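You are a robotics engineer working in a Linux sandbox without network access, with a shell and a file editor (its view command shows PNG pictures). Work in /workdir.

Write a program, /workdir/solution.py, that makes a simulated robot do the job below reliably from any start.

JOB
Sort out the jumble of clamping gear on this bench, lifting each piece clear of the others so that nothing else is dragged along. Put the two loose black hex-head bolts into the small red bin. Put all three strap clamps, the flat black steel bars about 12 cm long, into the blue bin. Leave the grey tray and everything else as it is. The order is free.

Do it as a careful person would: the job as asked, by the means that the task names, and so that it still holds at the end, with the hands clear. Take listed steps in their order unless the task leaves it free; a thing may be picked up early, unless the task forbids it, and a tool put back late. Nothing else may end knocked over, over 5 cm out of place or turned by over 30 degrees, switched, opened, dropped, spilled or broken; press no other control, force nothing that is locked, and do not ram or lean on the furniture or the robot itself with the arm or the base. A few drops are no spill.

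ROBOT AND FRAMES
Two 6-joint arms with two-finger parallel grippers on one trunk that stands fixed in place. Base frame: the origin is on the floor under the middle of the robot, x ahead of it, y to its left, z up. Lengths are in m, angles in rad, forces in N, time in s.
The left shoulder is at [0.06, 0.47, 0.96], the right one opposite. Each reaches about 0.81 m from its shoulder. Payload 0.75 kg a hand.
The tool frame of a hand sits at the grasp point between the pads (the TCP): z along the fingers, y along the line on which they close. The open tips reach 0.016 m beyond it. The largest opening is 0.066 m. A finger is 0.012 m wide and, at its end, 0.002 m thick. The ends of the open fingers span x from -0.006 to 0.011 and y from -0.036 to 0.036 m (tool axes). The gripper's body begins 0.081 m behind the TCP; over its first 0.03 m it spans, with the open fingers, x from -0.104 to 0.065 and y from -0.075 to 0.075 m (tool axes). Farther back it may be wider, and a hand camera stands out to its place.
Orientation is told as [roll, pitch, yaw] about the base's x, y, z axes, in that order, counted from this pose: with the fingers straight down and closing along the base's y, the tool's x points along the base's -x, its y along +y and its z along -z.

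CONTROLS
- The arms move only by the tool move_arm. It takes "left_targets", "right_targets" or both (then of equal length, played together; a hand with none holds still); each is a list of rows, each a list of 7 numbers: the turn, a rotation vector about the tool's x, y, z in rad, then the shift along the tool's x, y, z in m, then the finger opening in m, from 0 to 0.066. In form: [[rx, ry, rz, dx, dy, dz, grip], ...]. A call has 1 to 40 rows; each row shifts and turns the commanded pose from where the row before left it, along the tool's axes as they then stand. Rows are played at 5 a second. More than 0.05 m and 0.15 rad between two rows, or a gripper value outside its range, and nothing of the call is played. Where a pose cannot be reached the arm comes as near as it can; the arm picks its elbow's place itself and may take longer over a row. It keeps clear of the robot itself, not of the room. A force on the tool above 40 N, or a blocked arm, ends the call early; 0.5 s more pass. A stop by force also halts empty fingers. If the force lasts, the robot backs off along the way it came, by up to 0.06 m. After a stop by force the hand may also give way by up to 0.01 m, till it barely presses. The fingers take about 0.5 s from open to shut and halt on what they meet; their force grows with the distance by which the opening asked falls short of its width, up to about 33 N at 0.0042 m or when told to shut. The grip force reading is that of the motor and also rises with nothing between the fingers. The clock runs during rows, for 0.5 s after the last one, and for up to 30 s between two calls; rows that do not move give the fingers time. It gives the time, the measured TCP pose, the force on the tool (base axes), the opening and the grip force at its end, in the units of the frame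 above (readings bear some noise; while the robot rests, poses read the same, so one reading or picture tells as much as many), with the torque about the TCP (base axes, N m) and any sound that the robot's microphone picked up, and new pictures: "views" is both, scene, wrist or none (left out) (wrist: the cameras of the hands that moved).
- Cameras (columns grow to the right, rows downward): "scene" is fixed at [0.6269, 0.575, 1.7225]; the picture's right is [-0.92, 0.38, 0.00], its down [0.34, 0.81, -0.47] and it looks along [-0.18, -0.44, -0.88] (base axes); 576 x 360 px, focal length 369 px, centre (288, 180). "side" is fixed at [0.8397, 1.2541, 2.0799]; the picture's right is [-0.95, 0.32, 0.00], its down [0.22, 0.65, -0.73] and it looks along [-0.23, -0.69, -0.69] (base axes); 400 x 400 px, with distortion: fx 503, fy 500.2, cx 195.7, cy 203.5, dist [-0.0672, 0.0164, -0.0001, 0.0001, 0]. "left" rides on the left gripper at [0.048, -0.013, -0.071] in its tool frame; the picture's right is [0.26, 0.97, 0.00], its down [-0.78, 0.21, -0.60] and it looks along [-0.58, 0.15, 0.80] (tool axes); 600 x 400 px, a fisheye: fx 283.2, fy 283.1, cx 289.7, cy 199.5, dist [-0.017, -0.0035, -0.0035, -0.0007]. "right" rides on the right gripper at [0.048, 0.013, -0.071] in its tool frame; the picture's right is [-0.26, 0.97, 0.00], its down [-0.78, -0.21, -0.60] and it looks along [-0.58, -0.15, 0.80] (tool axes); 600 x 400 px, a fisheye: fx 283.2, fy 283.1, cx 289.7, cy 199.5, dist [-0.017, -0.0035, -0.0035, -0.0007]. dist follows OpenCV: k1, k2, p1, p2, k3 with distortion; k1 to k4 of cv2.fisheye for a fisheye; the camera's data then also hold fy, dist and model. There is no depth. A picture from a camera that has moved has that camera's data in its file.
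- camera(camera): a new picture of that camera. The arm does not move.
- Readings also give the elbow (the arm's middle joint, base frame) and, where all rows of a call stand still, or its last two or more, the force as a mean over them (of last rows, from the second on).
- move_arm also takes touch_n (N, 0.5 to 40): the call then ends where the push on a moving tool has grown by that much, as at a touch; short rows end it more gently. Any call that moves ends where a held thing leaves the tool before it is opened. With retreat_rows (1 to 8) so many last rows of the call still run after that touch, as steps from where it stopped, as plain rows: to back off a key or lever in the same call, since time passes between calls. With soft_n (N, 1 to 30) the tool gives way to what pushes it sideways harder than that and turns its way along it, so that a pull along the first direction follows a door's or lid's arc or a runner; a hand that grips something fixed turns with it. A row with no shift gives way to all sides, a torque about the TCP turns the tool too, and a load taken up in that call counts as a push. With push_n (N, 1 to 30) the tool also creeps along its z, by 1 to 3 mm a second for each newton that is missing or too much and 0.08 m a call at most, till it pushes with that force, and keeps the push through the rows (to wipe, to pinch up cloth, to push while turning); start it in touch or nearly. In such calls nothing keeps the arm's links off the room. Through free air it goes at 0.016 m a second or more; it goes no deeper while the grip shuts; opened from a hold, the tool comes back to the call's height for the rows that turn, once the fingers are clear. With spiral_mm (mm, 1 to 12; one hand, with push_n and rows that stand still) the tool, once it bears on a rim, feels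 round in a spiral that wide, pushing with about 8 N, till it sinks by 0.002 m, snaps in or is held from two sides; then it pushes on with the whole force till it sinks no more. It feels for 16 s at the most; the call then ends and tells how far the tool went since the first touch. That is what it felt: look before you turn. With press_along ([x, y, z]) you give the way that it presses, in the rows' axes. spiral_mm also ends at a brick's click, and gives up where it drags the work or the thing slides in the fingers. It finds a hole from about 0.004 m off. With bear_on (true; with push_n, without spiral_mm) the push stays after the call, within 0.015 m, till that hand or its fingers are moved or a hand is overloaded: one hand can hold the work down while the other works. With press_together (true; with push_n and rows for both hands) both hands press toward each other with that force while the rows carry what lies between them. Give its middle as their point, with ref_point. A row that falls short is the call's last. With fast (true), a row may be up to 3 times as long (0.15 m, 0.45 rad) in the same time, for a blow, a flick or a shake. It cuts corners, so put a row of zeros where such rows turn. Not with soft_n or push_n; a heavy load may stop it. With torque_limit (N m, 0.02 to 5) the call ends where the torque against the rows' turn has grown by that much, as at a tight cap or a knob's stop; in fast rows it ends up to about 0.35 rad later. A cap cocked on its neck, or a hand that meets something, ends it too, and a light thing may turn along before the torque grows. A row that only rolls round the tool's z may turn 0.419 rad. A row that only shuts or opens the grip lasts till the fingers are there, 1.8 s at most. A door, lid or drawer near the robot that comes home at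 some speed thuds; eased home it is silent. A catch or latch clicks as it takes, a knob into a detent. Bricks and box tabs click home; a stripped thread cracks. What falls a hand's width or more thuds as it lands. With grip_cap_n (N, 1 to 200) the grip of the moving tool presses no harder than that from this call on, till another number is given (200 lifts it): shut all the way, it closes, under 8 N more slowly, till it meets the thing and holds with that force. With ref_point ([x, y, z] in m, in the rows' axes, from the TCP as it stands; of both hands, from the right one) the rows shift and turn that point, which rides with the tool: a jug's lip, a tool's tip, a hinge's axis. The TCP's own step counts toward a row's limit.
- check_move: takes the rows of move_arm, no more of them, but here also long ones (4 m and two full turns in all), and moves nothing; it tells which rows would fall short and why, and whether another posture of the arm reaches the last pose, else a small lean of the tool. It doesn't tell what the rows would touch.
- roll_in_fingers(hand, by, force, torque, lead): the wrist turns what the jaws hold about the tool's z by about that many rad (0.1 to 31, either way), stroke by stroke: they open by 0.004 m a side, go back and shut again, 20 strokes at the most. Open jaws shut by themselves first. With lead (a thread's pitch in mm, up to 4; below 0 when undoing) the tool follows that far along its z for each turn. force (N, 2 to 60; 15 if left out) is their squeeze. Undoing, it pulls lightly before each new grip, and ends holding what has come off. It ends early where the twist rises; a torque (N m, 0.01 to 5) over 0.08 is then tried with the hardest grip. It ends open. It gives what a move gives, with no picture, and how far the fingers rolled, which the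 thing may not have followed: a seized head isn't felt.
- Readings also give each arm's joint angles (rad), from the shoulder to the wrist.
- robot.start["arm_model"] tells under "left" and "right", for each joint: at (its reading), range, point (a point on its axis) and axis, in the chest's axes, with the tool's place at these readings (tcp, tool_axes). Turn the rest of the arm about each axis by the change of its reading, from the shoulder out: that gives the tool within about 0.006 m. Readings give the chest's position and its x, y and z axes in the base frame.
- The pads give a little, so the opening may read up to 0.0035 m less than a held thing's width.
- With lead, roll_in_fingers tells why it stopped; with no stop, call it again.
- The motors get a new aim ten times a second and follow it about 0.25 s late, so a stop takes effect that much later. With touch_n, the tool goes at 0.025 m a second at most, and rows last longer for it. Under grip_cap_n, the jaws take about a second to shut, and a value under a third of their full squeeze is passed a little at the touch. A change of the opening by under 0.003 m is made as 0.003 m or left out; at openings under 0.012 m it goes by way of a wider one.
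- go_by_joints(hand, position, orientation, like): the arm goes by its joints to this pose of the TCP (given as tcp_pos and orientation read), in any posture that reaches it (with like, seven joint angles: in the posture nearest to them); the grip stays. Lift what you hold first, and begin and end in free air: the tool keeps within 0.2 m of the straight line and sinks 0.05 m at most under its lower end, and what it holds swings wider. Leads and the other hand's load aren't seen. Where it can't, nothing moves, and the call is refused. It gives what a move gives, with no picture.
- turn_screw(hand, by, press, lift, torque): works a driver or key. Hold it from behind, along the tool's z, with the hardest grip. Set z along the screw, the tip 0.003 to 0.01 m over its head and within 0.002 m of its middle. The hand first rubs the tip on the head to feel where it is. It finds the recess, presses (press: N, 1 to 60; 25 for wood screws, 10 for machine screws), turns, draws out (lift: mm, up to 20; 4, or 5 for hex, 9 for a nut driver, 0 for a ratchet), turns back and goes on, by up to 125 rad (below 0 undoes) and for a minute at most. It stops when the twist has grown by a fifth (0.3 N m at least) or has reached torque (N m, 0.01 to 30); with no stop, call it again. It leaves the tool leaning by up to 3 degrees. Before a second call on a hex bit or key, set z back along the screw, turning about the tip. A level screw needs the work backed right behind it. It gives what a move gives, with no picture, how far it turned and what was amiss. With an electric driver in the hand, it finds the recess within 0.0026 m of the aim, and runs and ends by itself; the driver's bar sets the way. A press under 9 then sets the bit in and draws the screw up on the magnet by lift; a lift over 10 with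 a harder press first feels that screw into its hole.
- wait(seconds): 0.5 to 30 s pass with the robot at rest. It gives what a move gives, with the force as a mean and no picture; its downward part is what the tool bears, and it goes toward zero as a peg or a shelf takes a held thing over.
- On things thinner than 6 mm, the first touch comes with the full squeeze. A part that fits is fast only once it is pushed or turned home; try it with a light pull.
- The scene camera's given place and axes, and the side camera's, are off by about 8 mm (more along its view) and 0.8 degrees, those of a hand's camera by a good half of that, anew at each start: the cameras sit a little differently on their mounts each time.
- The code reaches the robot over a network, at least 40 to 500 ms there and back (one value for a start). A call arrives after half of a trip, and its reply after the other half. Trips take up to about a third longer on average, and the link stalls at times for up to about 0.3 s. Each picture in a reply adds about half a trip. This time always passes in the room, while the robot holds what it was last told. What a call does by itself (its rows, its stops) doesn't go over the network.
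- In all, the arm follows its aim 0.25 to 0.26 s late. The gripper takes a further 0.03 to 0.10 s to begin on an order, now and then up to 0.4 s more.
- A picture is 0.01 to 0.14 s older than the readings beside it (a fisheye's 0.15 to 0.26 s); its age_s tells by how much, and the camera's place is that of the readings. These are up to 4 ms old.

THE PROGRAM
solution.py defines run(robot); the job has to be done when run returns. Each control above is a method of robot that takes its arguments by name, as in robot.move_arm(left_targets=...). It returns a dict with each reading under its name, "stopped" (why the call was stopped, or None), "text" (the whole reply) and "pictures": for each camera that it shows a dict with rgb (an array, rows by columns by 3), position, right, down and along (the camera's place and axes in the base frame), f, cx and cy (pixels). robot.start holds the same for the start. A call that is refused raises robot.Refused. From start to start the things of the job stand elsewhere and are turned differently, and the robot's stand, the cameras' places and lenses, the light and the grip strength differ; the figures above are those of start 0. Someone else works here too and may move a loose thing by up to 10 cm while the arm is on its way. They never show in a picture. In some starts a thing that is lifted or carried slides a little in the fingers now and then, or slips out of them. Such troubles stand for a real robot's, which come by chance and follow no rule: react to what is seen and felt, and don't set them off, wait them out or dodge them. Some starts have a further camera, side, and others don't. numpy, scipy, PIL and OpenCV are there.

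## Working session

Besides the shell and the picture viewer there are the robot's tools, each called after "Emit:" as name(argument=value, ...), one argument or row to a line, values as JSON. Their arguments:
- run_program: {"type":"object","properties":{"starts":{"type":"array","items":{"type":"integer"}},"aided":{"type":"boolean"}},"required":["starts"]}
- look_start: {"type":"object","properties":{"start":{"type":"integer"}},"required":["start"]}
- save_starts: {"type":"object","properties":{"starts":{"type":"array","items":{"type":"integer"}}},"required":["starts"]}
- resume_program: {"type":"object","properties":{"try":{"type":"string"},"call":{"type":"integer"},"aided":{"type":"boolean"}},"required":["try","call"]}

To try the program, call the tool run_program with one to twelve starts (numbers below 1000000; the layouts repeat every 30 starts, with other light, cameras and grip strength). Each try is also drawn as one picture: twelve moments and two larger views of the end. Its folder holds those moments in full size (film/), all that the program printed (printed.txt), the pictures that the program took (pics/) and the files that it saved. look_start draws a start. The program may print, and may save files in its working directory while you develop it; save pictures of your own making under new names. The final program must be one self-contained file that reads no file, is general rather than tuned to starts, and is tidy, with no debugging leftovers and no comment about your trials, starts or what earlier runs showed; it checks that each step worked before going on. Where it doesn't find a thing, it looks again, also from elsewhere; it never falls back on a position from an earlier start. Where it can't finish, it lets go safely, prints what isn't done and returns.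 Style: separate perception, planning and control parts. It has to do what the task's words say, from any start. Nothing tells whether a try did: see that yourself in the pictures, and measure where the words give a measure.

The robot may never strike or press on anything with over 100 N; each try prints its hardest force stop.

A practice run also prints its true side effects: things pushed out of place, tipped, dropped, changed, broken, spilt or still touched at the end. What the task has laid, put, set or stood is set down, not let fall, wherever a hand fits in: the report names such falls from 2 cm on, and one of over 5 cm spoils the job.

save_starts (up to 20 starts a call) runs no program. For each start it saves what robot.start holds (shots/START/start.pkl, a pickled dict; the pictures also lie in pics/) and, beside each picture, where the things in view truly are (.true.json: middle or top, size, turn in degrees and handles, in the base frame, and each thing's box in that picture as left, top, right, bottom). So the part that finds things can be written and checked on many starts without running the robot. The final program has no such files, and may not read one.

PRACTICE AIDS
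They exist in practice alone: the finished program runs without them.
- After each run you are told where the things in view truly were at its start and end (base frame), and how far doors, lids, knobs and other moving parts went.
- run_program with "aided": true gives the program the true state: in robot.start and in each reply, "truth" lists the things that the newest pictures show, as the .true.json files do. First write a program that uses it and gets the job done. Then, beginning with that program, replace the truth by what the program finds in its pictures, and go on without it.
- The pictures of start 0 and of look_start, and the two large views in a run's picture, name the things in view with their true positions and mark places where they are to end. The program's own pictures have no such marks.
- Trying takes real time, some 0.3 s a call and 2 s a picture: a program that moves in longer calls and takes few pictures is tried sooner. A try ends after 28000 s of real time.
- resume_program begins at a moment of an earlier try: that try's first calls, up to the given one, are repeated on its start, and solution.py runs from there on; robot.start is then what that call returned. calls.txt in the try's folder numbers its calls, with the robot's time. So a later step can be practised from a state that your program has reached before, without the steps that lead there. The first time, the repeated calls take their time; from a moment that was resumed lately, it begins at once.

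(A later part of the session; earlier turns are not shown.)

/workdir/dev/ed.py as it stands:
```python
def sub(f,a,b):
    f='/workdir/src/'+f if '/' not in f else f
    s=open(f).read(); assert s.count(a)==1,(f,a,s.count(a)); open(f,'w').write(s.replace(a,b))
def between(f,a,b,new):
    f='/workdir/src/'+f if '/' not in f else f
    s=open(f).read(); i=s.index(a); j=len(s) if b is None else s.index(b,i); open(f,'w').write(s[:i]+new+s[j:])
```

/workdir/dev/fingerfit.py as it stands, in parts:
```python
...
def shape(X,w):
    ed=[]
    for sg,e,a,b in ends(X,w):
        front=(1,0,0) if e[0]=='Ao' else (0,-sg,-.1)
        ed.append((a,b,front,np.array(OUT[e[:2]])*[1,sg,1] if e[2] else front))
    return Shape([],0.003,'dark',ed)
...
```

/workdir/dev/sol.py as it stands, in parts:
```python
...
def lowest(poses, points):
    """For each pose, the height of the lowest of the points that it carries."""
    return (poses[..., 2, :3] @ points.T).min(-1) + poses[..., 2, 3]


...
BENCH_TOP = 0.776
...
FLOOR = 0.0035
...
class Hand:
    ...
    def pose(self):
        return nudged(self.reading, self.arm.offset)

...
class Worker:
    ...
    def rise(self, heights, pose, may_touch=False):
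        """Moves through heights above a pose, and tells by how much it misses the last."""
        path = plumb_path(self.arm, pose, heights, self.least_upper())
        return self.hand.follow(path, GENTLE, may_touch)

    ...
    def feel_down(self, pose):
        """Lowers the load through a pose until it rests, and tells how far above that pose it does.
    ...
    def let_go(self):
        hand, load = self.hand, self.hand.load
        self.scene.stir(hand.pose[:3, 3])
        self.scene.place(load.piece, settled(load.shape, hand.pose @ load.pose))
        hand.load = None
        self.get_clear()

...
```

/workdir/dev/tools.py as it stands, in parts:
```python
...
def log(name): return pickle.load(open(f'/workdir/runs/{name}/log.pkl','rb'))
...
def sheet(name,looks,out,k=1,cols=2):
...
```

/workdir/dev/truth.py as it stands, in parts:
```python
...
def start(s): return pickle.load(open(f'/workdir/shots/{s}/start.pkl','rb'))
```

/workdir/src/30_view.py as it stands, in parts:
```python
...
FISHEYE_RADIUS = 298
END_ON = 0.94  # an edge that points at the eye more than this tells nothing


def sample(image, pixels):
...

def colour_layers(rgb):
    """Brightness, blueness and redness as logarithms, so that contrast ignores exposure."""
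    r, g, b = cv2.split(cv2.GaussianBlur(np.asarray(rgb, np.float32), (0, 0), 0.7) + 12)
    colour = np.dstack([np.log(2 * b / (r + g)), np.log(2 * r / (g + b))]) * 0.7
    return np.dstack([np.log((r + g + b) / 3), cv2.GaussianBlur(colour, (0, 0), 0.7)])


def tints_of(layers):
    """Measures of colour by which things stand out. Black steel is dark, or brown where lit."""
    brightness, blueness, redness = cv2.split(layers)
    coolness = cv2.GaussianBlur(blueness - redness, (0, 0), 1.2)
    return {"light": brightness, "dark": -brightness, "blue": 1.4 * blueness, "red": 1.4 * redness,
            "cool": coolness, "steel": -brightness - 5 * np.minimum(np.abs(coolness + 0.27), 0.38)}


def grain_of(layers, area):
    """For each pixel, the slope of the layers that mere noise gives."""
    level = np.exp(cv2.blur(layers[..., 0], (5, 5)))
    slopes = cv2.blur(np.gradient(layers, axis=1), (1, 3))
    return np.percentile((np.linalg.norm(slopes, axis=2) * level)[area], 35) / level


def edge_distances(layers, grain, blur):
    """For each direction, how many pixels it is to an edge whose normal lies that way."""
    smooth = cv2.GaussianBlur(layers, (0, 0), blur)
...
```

View /workdir/v/c208.png

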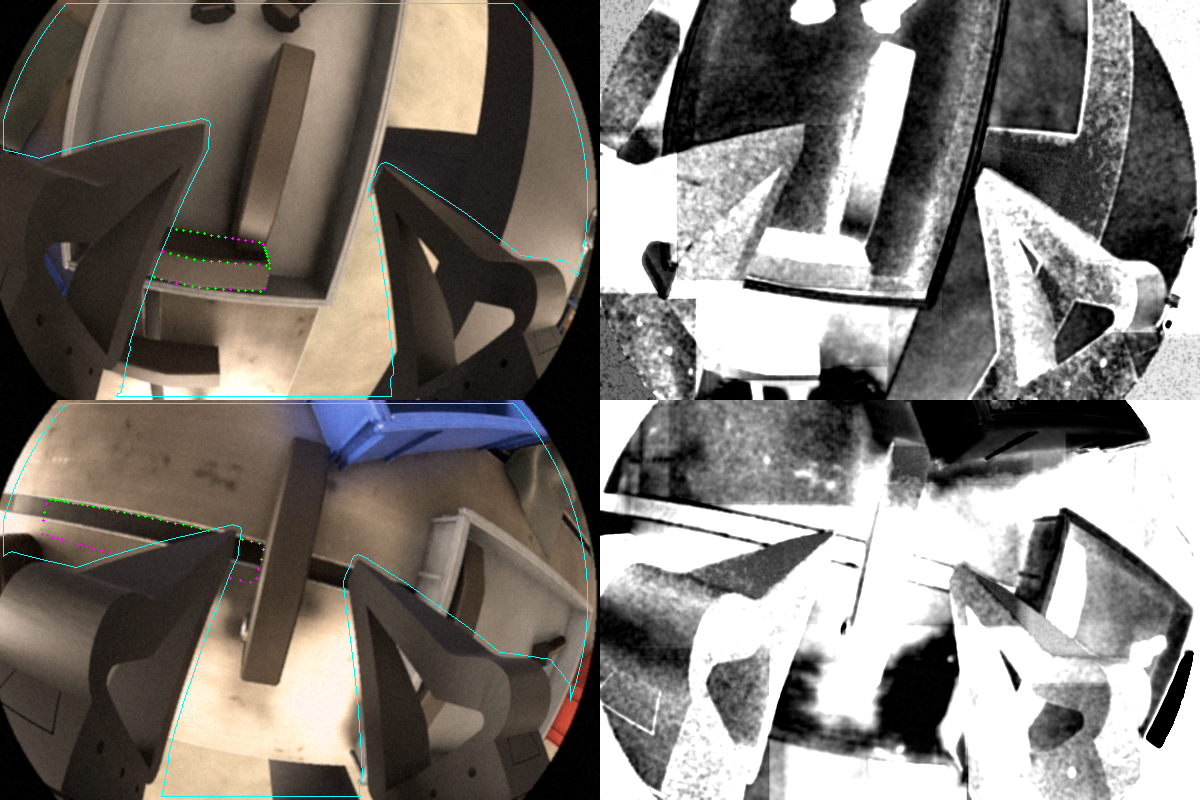

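```bash
cd /workdir && PYTHONPATH=dev python3 - <<'E'
from ed import *
between('src/30_view.py','def tints_of(layers):','def grain_of','''def tints_of(layers):
    """Measures of colour by which things stand out.

    Black steel is dark, or, where lit, browner than the cast that the camera gives to plain things.
    """
    brightness, blueness, redness = cv2.split(layers)
    coolness = cv2.GaussianBlur(blueness - redness, (0, 0), 1.2)
    plain = (np.maximum(blueness, redness) < 0.25) & (brightness > 3.4)
    cast = np.median(coolness[plain]) if plain.any() else 0.0
    steel = -brightness - 5 * np.minimum(np.abs(coolness - cast + 0.2), 0.38)
    return {"light": brightness, "dark": -brightness, "blue": 1.4 * blueness, "red": 1.4 * redness,
            "cool": coolness, "steel": steel}


''')
E
dev/build.sh dev/sol.py; cat dev/t9.py; cd dev; export OMP_NUM_THREADS=1; python3 - <<'E'
from tools import *
M={}
for s in range(70):
    for c,p in start(s)['pictures'].items():
        L=colour_layers(p['rgb']); pl=(L[...,1:].max(2)<.25)&(L[...,0]>3.4); M.setdefault(c,[]).append([*np.median(L[pl][:,1:],0),pl.mean()])
for c,A in M.items(): A=np.array(A); print(c,len(A),A.mean(0),A.std(0),A.min(0),A.max(0))
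E
```

```text
from tools import *
import time
def begin(d,names):
    cams=[HandCamera(c,d['pictures'][c],read_pose(d,c),d[c+'_gripper_width']) if c in('left','right') else Camera(c,d['pictures'][c]) for c in names]
    S=Scene(cams); S.find_fixtures(); return S
def errors(S,A):
    T={t.shape:t.pose for t in A}; K=[t for t in S.containers if t.pose is not None]
    a,b=np.array([t.pose[:2,3] for t in K])@[1,1j],np.array([T[t.shape][:2,3] for t in K])@[1,1j]
    ang=np.angle(((b-b.mean())*np.conj(a-a.mean())).sum()); sh=b.mean()-a.mean()*np.exp(1j*ang); G=make_pose([sh.real,sh.imag,0],about(2,ang)); out=[]
    for t in S.fixtures:
        if t.pose is None: out.append(.999); continue
        p=G@t.pose
        if t is not S.beam: p=facing(p,T[t.shape])
        out.append(np.linalg.norm(carry(p,t.shape.corners)-carry(T[t.shape],t.shape.corners),axis=1).max())
    return G,I(out),int(1e3*abs(a.mean()-b.mean()))
if __name__=='__main__':
  names=sys.argv[1].split(','); E=[]
  for s in map(int,sys.argv[2:] or range(70)):
    t0=time.time(); S=begin(start(s),names); G,e,g=errors(S,true_things(truth(s))); sup=[min(S.support(t,c.view) for t in S.known(S.beam)) for c in S.cameras[-2:]]
    E.append([*e,g,*(100*np.array(S.dbg+sup)),time.time()-t0])
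    if e[0]>15 or e[1:].max()>6 or min(sup)<.6: print(s,np.array(E[-1]).astype(int),flush=True)
  print(np.percentile(E,[0,50,90,100],axis=0).astype(int))
scene 70 [-0.056  0.036  0.938] [0.036 0.034 0.025] [-0.138 -0.046  0.857] [0.021 0.119 0.975]
right 70 [-0.057  0.045  0.879] [0.036 0.036 0.024] [-0.127 -0.051  0.81 ] [0.049 0.126 0.923]
left 70 [-0.056  0.038  0.86 ] [0.034 0.034 0.017] [-0.168 -0.07   0.789] [0.033 0.148 0.894]
side 70 [-0.061  0.038  0.954] [0.038 0.034 0.018] [-0.151 -0.047  0.9  ] [0.04  0.119 0.978]
```

```bash
cd /workdir && PYTHONPATH=dev python3 - <<'E'
from ed import *
between('src/30_view.py','def colour_layers(rgb):','def grain_of','''def colour_layers(rgb):
    """Brightness, blueness and redness as logarithms, so that contrast ignores exposure.

    The camera's own colour cast is taken out by how it shows the plain things.
    """
    r, g, b = cv2.split(cv2.GaussianBlur(np.asarray(rgb, np.float32), (0, 0), 0.7) + 12)
    brightness = np.log((r + g + b) / 3)
    colour = np.dstack([np.log(2 * b / (r + g)), np.log(2 * r / (g + b))]) * 0.7
    colour = cv2.GaussianBlur(colour, (0, 0), 0.7)
    plain = (colour.max(2) < 0.25) & (brightness > 3.4)
    if plain.any():
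        colour += PLAIN_COLOUR - np.median(colour[plain], axis=0)
    return np.dstack([brightness, colour])


def tints_of(layers):
    """Measures of colour by which things stand out. Black steel is dark, or brown where lit."""
    brightness, blueness, redness = cv2.split(layers)
    coolness = cv2.GaussianBlur(blueness - redness, (0, 0), 1.2)
    return {"light": brightness, "dark": -brightness, "blue": 1.4 * blueness, "red": 1.4 * redness,
            "cool": coolness, "steel": -brightness - 5 * np.minimum(np.abs(coolness + 0.29), 0.38)}


''')
sub('src/30_view.py','''END_ON = 0.94  # an edge that points at the eye more than this tells nothing
''','''END_ON = 0.94  # an edge that points at the eye more than this tells nothing
PLAIN_COLOUR = np.array([-0.057, 0.04])  # the usual blueness and redness of the bench and room
''')
sub('dev/t9.py','S.dbg+sup','sup')
E
dev/build.sh dev/sol.py; cd dev; export OMP_NUM_THREADS=1; (timeout 570 python3 t9.py scene,left,right $(seq 0 34) > /tmp/a.txt 2>&1 & timeout 570 python3 t9.py scene,left,right $(seq 35 69) > /tmp/b.txt 2>&1; wait); cat /tmp/a.txt /tmp/b.txt
```

```text
[[  1   0   1   1   0  70  65  12]
 [  4   1   2   2   4  86  83  14]
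 [ 11   1   3   3   6 100 100  16]
 [ 15   3   5   6  10 100 100  18]]
47 [16  1  2  1  2 84 92 14]
[[  2   0   0   1   0  77  72  12]
 [  4   1   2   2   3  87  83  15]
 [  7   1   3   3   7 100 100  16]
 [ 16   2   3   6  14 100 100  17]]
```

```bash
cd /workdir && grep -v 'cand' runs/031_start209/out.txt | cut -c1-170 | sed -n 8,125p | sed 's/ q \[.*\] mm/ mm/'
```

```text
  look 1 c5 [419  72 937] [ -1  -2   0   3 -69 -46] tray:0.89 blue:0.80 1.9s
PLACE b4 [ 488 -121  790] -69
PLACE b3 [ 431 -126  790] -118
PLACE s2 [489 -25 796] 89
PLACE s1 [427 -25 796] 90
PLACE s0 [473  49 797] 0
TAKE s2 [489 -24 796] 90 cost 1.2 [44 21  0] lean [ 0.41 -0.24]
    l c6 t63 mm [ 1 -1  6] F 12 w 0.066
  look 2 c7 [488 -19 887] [ -1  -2   1   8 -66 -48] tray:0.83 s0:0.65 s1:0.81 s2:0.59 b3:0.89 b4:0.88 1.8s
    l c8 t66 mm [-1 -1 -2] F 9 w 0.044
LOSE s0
PLACE s0 [471  51 797] 0
  look 3 c9 [487 -19 849] [ -1  -2   1   8 -67 -49] tray:0.85 s0:0.75 s1:0.84 s2:0.56 b3:0.89 3.2s
    l c10 t70 mm [-2  0 -2] F 7 w 0.044
LOSE s2
    l c12 t74 mm [ 0  1 -9] F 20 w 0.0197
DELIVER blue bin
  look 4 c13 [485 -22 849] [ -1  -2   1   7 -63 -52] tray:0.78 s1:0.86 b3:0.89 1.5s
      carry 10.2 to [688 182 804] 120
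    l c14 t79 mm [ 2  2 -6] F 15 w 0.0197
  look 5 c15 [560 -32 905] [ -1  -1   1  17 -70 -38] tray:0.87 b4:0.90 2.4s
      carry 9.5 to [656 146 797] 120
    l c16 t83 mm [ 3  1 -1] F 26 w 0.0197
  look 6 c17 [653 160 894] [ -2   2   1  32 -72 -31] tray:0.65 blue:0.88 1.9s
      carry 4.9 to [656 146 797] 120
    l c18 t87 mm [-3  0 -6] F 18 w 0.0197
    l c19 t89 mm [-1  0  1] F 27 w 0.0198
    l c20 t90 mm [ 1 -2  3] F 37 w 0.0197
    l c21 t92 mm [ 2 -2  5] F 4 w 0.0198
    l c22 t93 mm [0 0 0] F 32 w 0.0197
PLACE s2 [658 143 796] 120
    l c24 t97 mm [-2  2 -5] F 10 w 0.0307
  look 7 c26 [649 157 888] [ -2   1   1  30 -68 -39] tray:0.67 blue:0.87 s2:0.78 2.1s
TAKE s1 [427 -25 797] 89 cost 0.8 [44 21  0] lean [ 0.52 -0.12]
    l c27 t120 mm [0 0 4] F 27 w 0.0657
  look 8 c28 [426 -21 882] [ -1  -2   1  15 -79 -46] tray:0.76 s0:0.68 s1:0.64 b3:0.87 b4:0.89 1.8s
    l c29 t122 mm [ 0 -1  2] F 7 w 0.0437
LOSE s1
PLACE s1 [426 -28 797] -90
  look 9 c30 [425 -19 851] [ -1  -2   0  13 -82 -45] tray:0.85 s1:0.64 b3:0.87 b4:0.85 3.2s
SETBACK the strap clamp is not where it was seen before
    l c31 t126 mm [1 3 0] F 9 w 0.0437
TAKE s1 [426 -28 797] -90 cost 0.3 [44 21  0] lean [0.43 0.  ]
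    l c32 t141 mm [1 0 7] F 8 w 0.0657
  look 10 c33 [428 -22 882] [ -1  -2   0   8 -78 -46] tray:0.84 s0:0.68 s1:0.68 b3:0.88 b4:0.87 1.8s
    l c34 t144 mm [-1  0 -4] F 13 w 0.0437
  look 11 c35 [426 -18 844] [  0  -2   0   6 -77 -46] tray:0.85 s1:0.62 1.8s
    l c36 t146 mm [-1 -1  0] F 8 w 0.0437
LOSE s1
    l c38 t150 mm [ 1  1 -3] F 22 w 0.0197
DELIVER blue bin
  look 12 c39 [426 -18 855] [ -1  -2  -1   4 -74 -47] tray:0.84 2.1s
      carry 10.2 to [676 182 810] -60 z[0.21 0.15 0.97]
    l c40 t157 mm [ 0  1 -4] F 16 w 0.0197
  look 13 c41 [515 153 898] [ -1  -1  -3   6 -70 -38] tray:0.69 1.8s
      carry 9.7 to [676 182 810] -60 z[0.21 0.15 0.97]
    l c42 t162 mm [ 2  1 -1] F 19 w 0.0197
  look 14 c43 [672 191 913] [ -1   1   1  41 -68 -34] tray:0.65 blue:0.85 2.0s
      carry 5.4 to [676 181 810] -60 z[0.21 0.15 0.97]
    l c44 t166 mm [-1 -3 -4] F 11 w 0.0197
    l c45 t168 mm [-3  1 -6] F 32 w 0.0197
    l c46 t170 mm [-1 -1 -3] F 30 w 0.0197
    l c47 t171 mm [-1  0 -3] F 7 w 0.0197
    l c48 t172 mm [0 0 0] F 5 w 0.0197
    l c49 t173 mm [ 1 -1  3] F 5 w 0.0197
    l c50 t174 mm [ 1 -2  5] F 7 w 0.0197
    l c51 t175 mm [0 0 0] F 5 w 0.0197
PLACE s1 [682 177 796] -60
    l c53 t179 mm [-2  0 -8] F 10 w 0.0307
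LOSE s1
PLACE s1 [680 183 797] -57
  look 15 c55 [669 188 904] [ -1   1   1  42 -69 -35] tray:0.65 blue:0.88 s1:0.72 s2:0.74 3.3s
TAKE s0 [473  51 797] 0 cost 3.7 [32  7 17] lean [0.43 0.  ]
    l c57 t218 mm [ 0 -1  4] F 29 w 0.0657
  look 16 c58 [463  45 882] [ -4  -3   2  16 -50 -81] tray:0.80 s0:0.82 1.8s
    l c59 t221 mm [ 0 -1  3] F 7 w 0.0317
  look 17 c60 [466  48 850] [ -4  -3   2  14 -43 -81] tray:0.83 s0:0.63 b4:0.85 1.8s
    l c61 t223 mm [0 0 2] F 6 w 0.0317
LOSE s0
    l c63 t226 mm [-2  0 -4] F 25 w 0.0197
  STOP 64 the strap clamp slipped out [-0.92  1.05  0.83  0.39  1.05  1.98] dq [-18  36 -80   4  24 -11]
SETBACK the strap clamp slipped out
    l c66 t230 mm [1 0 2] F 8 w 0.017
FACE [459 -66 776]
    l c67 t235 mm [3 1 3] F 29 w 0.0659
  look 18 c68 [437  -5 917] [ -2  -3   1  -5 -52 -72] tray:0.88 blue:0.70 1.7s
FACE [459 -66 776]
    l c69 t243 mm [0 3 3] F 8 w 0.0659
  look 19 c70 [322 -28 942] [ -3  -5   2   4 -37 -81] tapp:0.88 tray:0.86 1.8s
PLACE s0 [474  31 797] 0
TAKE s0 [475  31 797] 0 cost 2.6 [ 41  10 -17] lean [-0.7  0. ]
    l c71 t275 mm [ 1 -1  1] F 8 w 0.0659
  look 20 c72 [468  28 879] [ -6  -6   0  25 -25 -89] tapp:0.57 tray:0.84 blue:0.83 s0:0.42 b4:0.81 3.2s
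    l c73 t279 mm [0 0 0] F 7 w 0.0409
  look 21 c74 [470  29 851] [ -7  -6   0  27 -22 -92] tray:0.88 s0:0.47 b4:0.86 2.8s
    l c75 t282 mm [ 0 -1  0] F 8 w 0.0409
LOSE s0
    l c77 t285 mm [-1  0 -3] F 26 w 0.0197
    l c78 t287 mm [ 0 -1 -2] F 23 w 0.0197
    l c79 t288 mm [-1 -1  0] F 5 w 0.0197
    l c80 t289 mm [ 0 -2  1] F 27 w 0.0197
    l c81 t290 mm [ 1 -2  5] F 8 w 0.0197
    l c82 t291 mm [0 0 0] F 8 w 0.0197
PLACE s0 [477  10 796] 0
    l c84 t294 mm [0 2 0] F 9 w 0.0307
TAKE s0 [477  10 796] 0 cost 0.4 [44 21  0] lean [0.42 0.12]
    l c85 t331 mm [ 0 -1  1] F 15 w 0.0657
  look 22 c86 [474  11 881] [ -2  -5   1  14 -33 -81] tray:0.84 s0:0.79 b4:0.88 1.9s
    l c87 t334 mm [0 0 1] F 8 w 0.0437
  look 23 c88 [468  10 851] [ -3  -5   1  14 -31 -84] tray:0.87 s0:0.79 b4:0.89 1.6s
    l c89 t336 mm [ 1 -1  1] F 8 w 0.0437
LOSE s0
    l c91 t340 mm [-1 -1 -1] F 22 w 0.0197
DELIVER blue bin
  look 24 c92 [466   9 859] [ -2  -5   1  12 -31 -80] tray:0.85 b4:0.89 1.7s
      carry 11.5 to [626 112 804] -69
    l c94 t359 mm [-1  1 -4] F 18 w 0.0197
  look 25 c95 [495 206 898] [  0  -3   1  17 -38 -62]  1.7s
```

```bash
cd /workdir; grep -v 'cand' runs/031_start209/out.txt | cut -c1-170 | sed -n 125,150p | sed 's/ q \[.*\] mm/ mm/'; cat src/66_place.py; cd dev; export OMP_NUM_THREADS=1; python3 -c "
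from tools import *
sheet('031_start209',[15,26,27,28],'a209.png')
"
```

```text
  look 25 c95 [495 206 898] [  0  -3   1  17 -38 -62]  1.7s
      carry 9.0 to [638 114 804] -60
    l c96 t368 mm [  0   0 -10] F 16 w 0.0197
  look 26 c97 [632 124 906] [  0   1  -3  33 -77 -14] tray:0.65 blue:0.87 2.0s
      carry 7.4 to [626 112 804] -60
    l c98 t371 mm [-1  0 -1] F 5 w 0.0197
  look 27 c99 [620 119 921] [ -1   1  -4  33 -78  -4] tray:0.62 blue:0.90 1.7s
      carry 7.2 to [619 142 799] -59
    l c100 t375 mm [-1  0 -3] F 15 w 0.0197
  look 28 c101 [614 147 919] [ -1   1  -4  28 -78  -5] tray:0.63 blue:0.91 2.1s
      carry 6.1 to [619 142 799] -59
    l c102 t379 mm [ 2 -1  2] F 15 w 0.0197
    l c103 t381 mm [ 3 -2  8] F 18 w 0.0197
    l c104 t382 mm [ 2 -1  2] F 8 w 0.0197
PLACE s0 [625 137 796] -58
    l c106 t387 mm [-1  0  2] F 12 w 0.0307
  look 29 c108 [615 147 923] [ -2   1  -4  28 -78  -1] tray:0.66 blue:0.86 1.5s
    l c110 t404 mm [-1  0 -1] F 19 w 0.0657
TAKE b3 [ 429 -127  790] -121 cost 1.8 [27 14  0] lean [ 0.24 -0.2 ]
    r c111 t412 mm [0 2 3] F 12 w 0.066
  look 30 c112 [ 426 -122  882] [ -3   2   0  42  50 -30] tray:0.75 b3:0.79 b4:0.77 1.5s
    r c113 t415 mm [ 1  0 -1] F 7 w 0.027
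  look 31 c114 [ 423 -123  834] [ -4   1   0  42  48 -34] tray:0.75 b3:0.79 1.5s
    r c115 t418 mm [0 0 3] F 11 w 0.027
LOSE b3
    r c117 t422 mm [-1 -1 -3] F 11 w 0.0147
# --------------------------------------------------------------------------------------
# Planning: places in a bin
# --------------------------------------------------------------------------------------

# Each kind of way down: the hand's outward lean at the floor, its further lean at the rim,
# and how far it sinks while it shifts across.
WAY_KINDS = box((0.0, 0.13, 0.26), (0.0, 0.2), (0.0, 0.034))
RELEASE_PLAY = 0.011  # by how much the fingers open to let go
NO_LANE = 9.0  # the cost of leaving a piece no room in its bin

Carry = collections.namedtuple("Carry", "cost route way_down")


def lanes_in(shape, size):
    """Where pieces of a size can lie side by side in a bin, with room for the fingers.

    Each row holds: pattern, lane, x, y, yaw. The lanes of one pattern fit beside each other.
    """
    inner, rows = 2 * (shape.half - WALL), []
    pitch, border = size[1] + 0.016, size[1] / 2 + 0.026
    patterns = itertools.product((0, 1), (2, 3, 4), np.linspace(-0.34, 0.34, 5))
    for pattern, (way, count, skew) in enumerate(patterns):
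        slack = (inner[1 - way] - (count - 1) * pitch - 2 * border) / (count + 1)
        if not -0.002 < slack < 0.016:
            continue
        free = (inner[way] - size[0]) / 2 - 0.011
        alongs = np.linspace(0, free, 1 + round(free / 0.025))
        for lane, along, flip in itertools.product(range(count), {*alongs, *-alongs}, (0, np.pi)):
            across = (lane - (count - 1) / 2) * (pitch + slack)
            x, y = np.roll((along, across), way)
            rows.append((pattern, lane, x, y, way * np.pi / 2 + flip + skew))
    return np.array(rows)


def ways_down(arm, load, target, lanes, floor, least_upper):
    """Postures from above a bin's rim down to each spot, by all the kinds of way there are.

    A slanted way enters over the pattern's nearest spot and shifts across under the rim.
    """
    corners = carry(load.lie, load.shape.corners)
    middle = (corners.min(0) + corners.max(0)) / 2
    spots = target.pose @ make_pose(lanes[:, 2:5] * (1, 1, 0), about(2, lanes[:, 4]))
    outward = spots[:, :3, 3] - arm.shoulder
    same_pattern = lanes[:, :1] == lanes[:, 0]
    nearest = np.where(same_pattern, np.linalg.norm(outward, axis=1), np.inf).argmin(1)
    lean, entry_lean, dip = WAY_KINDS.T[..., None]
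    shares, progress = np.array([(1, 0.85, 0.45, 0, 0), (0, 0.55, 0.9, 1, 100)])
    levels = np.maximum(CARRY_HEIGHTS[0] - np.where(dip > 0, dip, 0.057) * progress, floor)
    leans = lean + entry_lean * (levels - floor) / (CARRY_HEIGHTS[0] - floor)
    shifts = (outward[nearest] - outward)[:, None, None] * ((dip > 0) * shares)[..., None]
    turns = unit(np.cross(outward, UP))[:, None, None] * leans[..., None]
    upright = spots @ make_pose(-middle) @ load.lie @ inverse(load.pose)
    poses = reached = nudged(upright[:, None, None], np.concatenate([shifts, turns], -1))
    for _ in range(5):
        misses = levels - lowest(reached, carry(load.pose, load.shape.corners))
        poses = shifted(poses, np.multiply.outer(misses, UP))
        ways = arm.with_upper_arm(arm.joints(poses), least_upper)
        ways = arm.with_elbow(ways, np.minimum(ways[..., -1:, ELBOW], EASY_ELBOW))
        reached = arm.tool_pose(ways)
    return ways.reshape(-1, len(shares), 6)


def awkwardness(arm, ways, load, floor):
    """A cost for each way down: for straining the arm, and for leaving the load high or tilted."""
    poses, kinds = arm.tool_pose(ways), np.tile(WAY_KINDS, (len(ways) // len(WAY_KINDS), 1))
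    lying = poses[:, -1] @ load.pose @ inverse(load.lie)
    fall = lying[:, 2, 3] + lowest(load.lie, load.shape.corners) - floor
    swing = np.ptp(ways, axis=1).max(-1)
    stretching = np.ptp(np.minimum(ways[:, :-1, ELBOW], STRETCHED), axis=1) * (kinds[:, 2] > 0)
    return ((arm.strain(ways) + low_body_cost(poses)).max(-1) + (fall / 0.012) ** 2
            + 12 * (1 - lying[:, 2, 2]) + kinds @ (0, 2, 9) + 60 * stretching
            + np.where(swing < 1.0, swing ** 2, np.inf))


def costs_left_over(keys, lane_of, costs, to_follow):
    """For each way down, what it will cost the pieces to follow to take the lanes beside it."""
    lane_costs = np.array([costs[lane_of == i].min(initial=NO_LANE) for i in range(len(keys))])
    left_over = np.zeros(len(costs))
    for i, (pattern, lane) in enumerate(keys):
        others = sorted(lane_costs[(keys[:, 0] == pattern) & (keys[:, 1] != lane)])
        left_over[lane_of == i] = 0.5 * sum((others + [NO_LANE] * to_follow)[:to_follow])
    return left_over


def place_options(arm, start, load, width, target, obstacles, to_follow, floor):
    """Ways down into a bin, with their costs and those that they leave to the pieces to follow.

    The latter no longer count for a way at whose top the hand has arrived.
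    """
    lanes = lanes_in(target.shape, np.ptp(carry(load.lie, load.shape.corners), axis=0))
    ways = ways_down(arm, load, target, lanes, floor, least_upper_for(load.shape, start))
    change = np.abs(ways[:, 0] - start).sum(-1)
    costs = awkwardness(arm, ways, load, floor) + 0.05 * change ** 2

    keys, lane_of = np.unique(lanes[:, :2].repeat(len(WAY_KINDS), 0), axis=0, return_inverse=True)
    points = hand_points(width + RELEASE_PLAY / 2, load)
    kept = np.flatnonzero(costs < min(costs.min() + 5, HOPELESS))
    rough = crowding(arm.swept(ways[kept][:, (0, 3, 4)], points[::8]), obstacles).max(-1)
    order = kept[np.argsort(costs[kept] + rough)]
    kept = np.concatenate([order[lane_of[order] == lane][:5] for lane in range(len(keys))])
    costs = costs[kept] + crowding(arm.swept(ways[kept], points), obstacles).max(-1)
    left_over = costs_left_over(keys, lane_of[kept], costs, to_follow)
    return costs, (left_over + 1.2) * np.minimum(change[kept] / 0.6, 1), ways[kept]


def plan_carry(arm, start, load, width, target, obstacles, to_follow, detours=0):
    """The best Carry that brings a load into its bin, or None.

    Only where the bin's floor has no room is the load laid on what is there already.
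    """
    tops = [top_of(thing) + 0.002 for thing in obstacles
            if thing.shape is load.shape and lies_in(thing, target)]
    for storey, floor in enumerate([BENCH_TOP + FLOOR] + sorted(tops)[-1:]):
        costs, left_over, ways = place_options(
            arm, start, load, width, target, obstacles, to_follow, floor)
        totals = np.where(costs < HOPELESS, costs + left_over, np.inf)
        best = Carry(np.inf, None, None)
        for i in np.argsort(totals)[:8]:
            if totals[i] < best.cost - 1.5:
                cost, route = plan_route(arm, start, ways[i, 0], width, obstacles, load, detours)
                if cost < HOPELESS and cost + totals[i] < best.cost:
                    best = Carry(cost + totals[i], route, ways[i])
        if best.route is not None:
            return best._replace(cost=best.cost + storey * HOPELESS)
    return None


def up_to_rim(arm, route, load, target):
    """A long route only as far as a container's rim, where it pays to look again."""
    poses = arm.tool_pose(route)
    corners = carry(inverse(target.pose) @ poses @ load.pose, load.shape.corners)
    near = np.argmax((np.abs(corners[..., :2]) - target.shape.half).max(-1).min(-1) < 0.025)
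    return route[:near] if gap_between(poses[0], poses[near])[0] > 0.07 else route
```

View /workdir/v/a209.png

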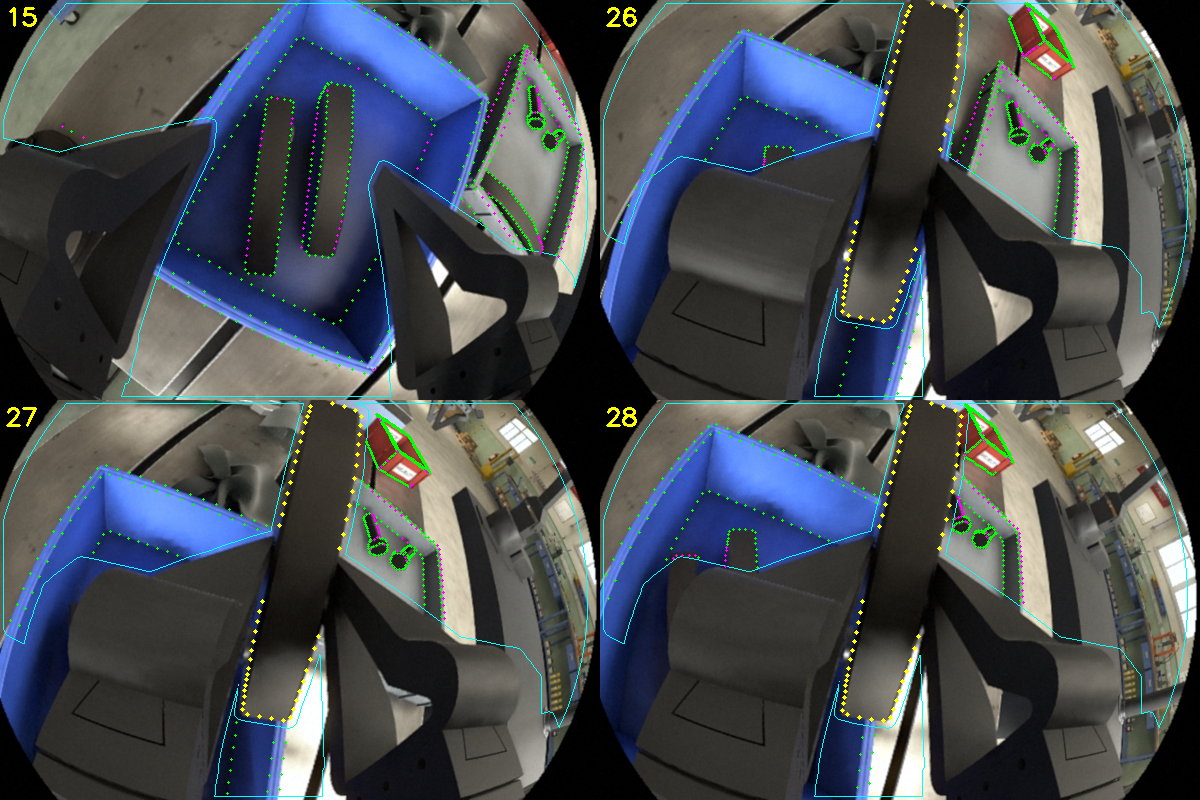

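```bash
cd /workdir && grep -E ' c(18|19|20|21|22|44|45|46|47|48|49|50|51|98|100|102|103|104|106) ' runs/031_start209/out.txt | cut -c1-120; cat src/70_control.py; cat > dev/x7.py <<'E'
"""feel_down sequences of all logged deliveries"""
import glob,re
for f in sorted(glob.glob('/workdir/runs/*/out.txt')):
    nm=f.split('/')[-2]
    if nm<'018' or nm[:3] in('027','028'): continue
    seq=None
    for l in open(f):
        if l.startswith('      carry'): seq=[]
        elif seq is not None and (m:=re.search(r'mm \[(.*?)\]',l)): seq.append(int(m[1].split()[2]))
        elif l.startswith('  look'): seq=None
        elif l.startswith('PLACE') and seq:
            if len(seq)<5: print(nm[4:],l.split()[1],seq,end=' | ')
            seq=None
E
python3 dev/x7.py
```

```text
    l c18 t87 q [-390 1217  589] e [-1  1 16 -6 -8  7] mm [-3  0 -6] F 18 w 0.0197
    l c19 t89 q [-391 1311  450] e [-1 -3  3  3  3 -9] mm [-1  0  1] F 27 w 0.0198
    l c20 t90 q [-390 1323  434] e [  0   3 -15  -4   8  -7] mm [ 1 -2  3] F 37 w 0.0197
    l c21 t92 q [-390 1326  435] e [  0   0 -15  -4   4  -1] mm [ 2 -2  5] F 4 w 0.0198
    l c22 t93 q [-390 1329  432] e [ 1  2 -3 -2  3  1] mm [0 0 0] F 32 w 0.0197
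    l c44 t166 q [-361 1153  673] e [-5  6  2 -5 -8 -3] mm [-1 -3 -4] F 11 w 0.0197
    l c45 t168 q [-357 1232  583] e [-1  3 10  4  3 -2] mm [-3  1 -6] F 32 w 0.0197
    l c46 t170 q [-356 1243  569] e [ 0  8 -7 -4  9 -5] mm [-1 -1 -3] F 30 w 0.0197
    l c47 t171 q [-356 1248  571] e [ 0  5 -1  2  1 -1] mm [-1  0 -3] F 7 w 0.0197
    l c48 t172 q [-355 1250  572] e [ 1  2 -4 -6  1 -3] mm [0 0 0] F 5 w 0.0197
    l c49 t173 q [-357 1250  576] e [-1 -2 -6  1  3 -9] mm [ 1 -1  3] F 5 w 0.0197
    l c50 t174 q [-357 1254  579] e [-1 -5 -4 -5 -1  0] mm [ 1 -2  5] F 7 w 0.0197
    l c51 t175 q [-357 1255  576] e [ 0  2 -2  0  1  0] mm [0 0 0] F 5 w 0.0197
    l c98 t371 q [-295 1225  547] e [ 0 -3  4  6  3  1] mm [-1  0 -1] F 5 w 0.0197
    l c100 t375 q [-244 1225  555] e [-1  0  5  7  1 -6] mm [-1  0 -3] F 15 w 0.0197
    l c102 t379 q [-326 1227  543] e [-1  1 -7 -1 -5  2] mm [ 2 -1  2] F 15 w 0.0197
    l c103 t381 q [-448 1227  513] e [  1   1 -24  -5  10   0] mm [ 3 -2  8] F 18 w 0.0197
    l c104 t382 q [-448 1228  506] e [-1  1 -7  1 -6 -3] mm [ 2 -1  2] F 8 w 0.0197
    l c106 t387 q [-242 1226  547] e [ 1  0 -3 -5  7 -2] mm [-1  0  2] F 12 w 0.0307
# --------------------------------------------------------------------------------------
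# Control
# --------------------------------------------------------------------------------------

BRISK, GENTLE = 0.03, 0.007  # the tool's way in one row
JOINT_PACE = np.array([0.045, 0.035, 0.06, 0.1, 0.1, 0.12])
JOINT_STIFFNESS = np.array([np.inf, 265.0, 227.0, 78.0, 37.0, 10.0])
JOINT_FRICTION = np.array([0.0025, 0.01, 0.008, 0.004, 0.005, 0.004])  # as the lag that it causes
FOLLOW_RATE = 0.6  # the share of the way to its aim that a joint covers in one row
CLAMP_WEIGHT = 6.4
MOST_ROWS = 40
MOST_RESUMPTIONS = 3


class Setback(Exception):
    """A step did not work."""


class ForceStop(Setback):
    """A move was ended by the force on the tool."""


class Hand:
    """Moves one soft arm along paths of joint angles, aiming ahead by what it will lag."""

    def __init__(self, robot, side):
        self.robot, self.side = robot, side
        self.arm, self.motors = ArmModel(robot.start, side), ArmModel(robot.start, side)
        self.opening, self.load = FULL_OPENING, None
        self.take_readings(robot.start)
        self.aim_at_reading()

    @property
    def pose(self):
        return nudged(self.reading, self.arm.offset)

    @property
    def is_empty(self):
        return self.width < 0.008

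    def take_readings(self, reply):
        axes = Rotation.from_euler("xyz", reply[self.side + "_orientation"]).as_matrix()
        self.reading = make_pose(reply[self.side + "_tcp_pos"], axes @ FINGERS_DOWN)
        self.joints = self.motors.joints(self.reading)
        self.width = reply[self.side + "_gripper_width"]

    def aim_at_reading(self):
        self.aim, self.heading, self.bias = self.joints, np.zeros(6), np.zeros(6)

    def picture(self):
        return self.robot.camera(camera=self.side)["pictures"][self.side]

    def lag(self, joints):
        """How far the joints come to rest from their aim, by the way in which each last moved."""
        poses = self.motors.tool_pose(joints + np.vstack([np.zeros(6), 1e-3 * np.eye(6)]))
        falling, rising = -JOINT_FRICTION, JOINT_FRICTION.copy()
        palm = carry(poses[0], -0.1 * UP[None])[0]
        rising[UPPER] = 0.06 * np.linalg.norm((palm - self.motors.shoulder)[:2])
        lag = (falling * (1 + self.heading) + rising * (1 - self.heading)) / 2 + self.bias
        if self.load and self.load.shape.heavy:
            levers = (poses[1:, 2, 3] - poses[0, 2, 3]) / 1e-3
            lag -= 0.6 * CLAMP_WEIGHT * levers / JOINT_STIFFNESS
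        return lag

    def paced(self, path, pace):
        """The postures to pass, one a row."""
        path = dense([self.joints, *path])
        ways = np.linalg.norm(np.diff(self.motors.tool_pose(path)[:, :3, 3], axis=0), axis=1)
        spans = np.maximum((np.abs(np.diff(path, axis=0)) / JOINT_PACE).max(1), ways / pace)
        times = np.r_[0, np.cumsum(spans)]
        ticks = np.linspace(0, times[-1], int(times[-1]) + 2)
        return self.arm.stepped(np.stack([np.interp(ticks, times, angles) for angles in path.T], 1))

    def follow(self, path, pace=BRISK, may_touch=False):
        """Moves along the path and tells by how much the tool misses its end.

        Friction alone can stop a stretched arm by force; it then goes on from where it has got to.
        """
        for resumptions_left in range(MOST_RESUMPTIONS, -1, -1):
            postures = self.paced(path, pace)
            try:
                self.play(self.rows_along(postures))
                break
            except ForceStop:
                if not resumptions_left or self.joints[ELBOW] > STRETCHED:
                    raise
                passed = np.linalg.norm((postures[:-1] - self.joints) / JOINT_PACE, axis=1).argmin()
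                path = postures[passed + 1:]
        if not may_touch:
            gain = 0.5 * min(self.joints[ELBOW] / STRETCHED, 1) ** 2
            errors = np.clip(self.joints - postures[-1], -0.02, 0.02)
            self.bias = np.clip(self.bias + gain * errors, -0.05, 0.05)
        return self.reading[:3, 3] - self.motors.tool_pose(postures[-1])[:3, 3]

    def rows_along(self, postures):
        """The rows that lead through the postures; heading is the way each joint last moved."""
        trailing, rows = self.joints, []
        for before, joints in zip(postures, [*postures[1:], postures[-1]]):
            motion, step = FOLLOW_RATE * (joints - trailing), np.abs(joints - before)
            trailing = trailing + motion
            self.heading = np.clip(self.heading + motion / 8e-4, -1, 1)
            for resting, moving in ((UPPER, ELBOW), (ELBOW, UPPER)):
                if joints[ELBOW] < STRETCHED + 0.1 and step[resting] < 0.03 * step[moving] > 3e-4:
                    self.heading[resting] = 0.3 * self.heading[moving]
                    trailing[resting] = joints[resting]
            aim = joints - self.lag(joints)
            aim[ELBOW] = max(aim[ELBOW], 0.22)
            rows += self.rows_to(aim)
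        return rows

    def rows_to(self, aim):
        shift, angle = gap_between(*self.motors.tool_pose(np.array([self.aim, aim])))
        count = int(max(shift / 0.04, angle / 0.14)) + 1
        poses, self.aim = self.motors.tool_pose(np.linspace(self.aim, aim, count + 1)), aim
        steps = inverse(poses[:-1]) @ poses[1:]
        return [np.r_[turn_vector(step[:3, :3]), step[:3, 3]] for step in steps]

    def grip(self, opening):
        self.opening = min(opening, FULL_OPENING)
        self.play(np.zeros((3, 6)))

    def play(self, rows):
        """Sends rows to the robot, and checks that they were played and the load is still held."""
        rows = [[*map(float, row), float(self.opening)] for row in rows]
        for first in range(0, len(rows), MOST_ROWS):
            reply = self.robot.move_arm(**{self.side + "_targets": rows[first:first + MOST_ROWS]})
            self.take_readings(reply)
            trouble = reply["stopped"] or ("out of reach" in reply["text"] and "out of reach")
            if trouble:
                self.aim_at_reading()
            if self.load and self.is_empty:
                raise Setback(f"the {self.load.piece.name} slipped out")
            if trouble:
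                raise (ForceStop if "force" in trouble else Setback)(trouble)
start38 s1 [3, 6, -2] | start4 s1 [1] | start4 s0 [-8] | start8 s0 [0, 6, 0] | start109 s1 [-3, 5, 0] | start106 s1 [-7] | start95 s0 [3, 19, -1] | start115 s1 [-13, 5, -2] | start117 b3 [-1, 3, 6, 0] | start125 s1 [1, 13, 0] | start125 b4 [-1, 3, 5, 0] | start209 s0 [2, 8, 2] | 
```

```bash
cd /workdir && cat > dev/x7.py <<'E'
"""feel_down sequences of all logged deliveries"""
import glob,re,sys,numpy as np
A=[]
for f in sorted(glob.glob('/workdir/runs/*/out.txt')):
    nm=f.split('/')[-2]
    if nm<(sys.argv[1:] or ['018'])[0] or nm[:3] in('027','028'): continue
    seq=None
    for l in open(f):
        if l.startswith('      carry'): seq=[]
        elif seq is not None and (m:=re.search(r'mm \[(.*?)\]',l)): seq.append(int(m[1].split()[2]))
        elif l.startswith('  look') or 'cand' in l: seq=None
        elif l.startswith('PLACE') and seq:
            A.append((nm[4:],l.split()[1],seq[1:-1])); seq=None
for k in 'sb':
    B=[a for a in A if a[1][0]==k]; g=[a[2][-1]-min(a[2]) for a in B]
    print(k,len(B),'growth',np.bincount(g),'steps',np.bincount([len(a[2]) for a in B]))
    print([a[2] for a in B if len(a[2])<4 or a[2][-1]-min(a[2])<4])
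E
python3 dev/x7.py; PYTHONPATH=dev python3 - <<'E'
from ed import *
between('src/80_worker.py','    def feel_down(self, pose):','    def let_go(self):','''    def feel_down(self, pose):
        """Lowers the load through a pose until it rests, and tells how far above that pose it does.

        It rests when the tool lags more and more. The higher it is, the more lag that takes.
        """
        load, lags = self.hand.load, []
        clearance = lowest(pose @ load.pose, load.shape.corners) - BENCH_TOP - FLOOR
        for height in np.arange(0.003, -0.03 - clearance, -0.004):
            lags.append(self.rise([height], pose, may_touch=True)[2])
            if lags[-1] > max(0.0045 + 0.2 * max(clearance + height - 0.003, 0), min(lags) + 0.004):
                break
        self.rise([0.0], self.hand.pose, may_touch=True)
        return self.hand.pose[2, 3] - pose[2, 3]

''')
E
awk 'length>100' src/*.py; dev/build.sh dev/sol.py; dev/build.sh solution.py dev/logw.py
```

```text
s 71 growth [ 7  0  0  0  6 12 13 13  9  3  3  4  0  1] steps [ 0  7  0 18 32  7  5  2]
[[-3, 1, 5], [6], [6], [0, 3, 7], [-1, 1, 5], [5], [-1, 2, 6], [3, 2, 6], [1, 4, 5], [0, 2, 5], [1, 2, 6], [0, 2, 5], [0, 1, 5], [0, 3, 5], [3, 4, 7], [19], [-1, 1, 5], [-1, 3, 5], [5], [-1, 2, 6], [0, 2, 6], [13], [0, 2, 5], [1, 3, 5], [8]]
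b 49 growth [ 0  0  2  2  7  9 14  5  9  1] steps [ 0  0  2 12 27  7  1]
[[2, 4, 5], [0, 2, 5], [-1, 3, 5], [3, 3, 5], [1, 1, 5], [0, 2, 6], [-1, 3, 7], [1, 3, 7], [1, 2, 5], [1, 4, 5], [3, 6], [3, 5], [1, 1, 5], [0, 3, 5]]
```

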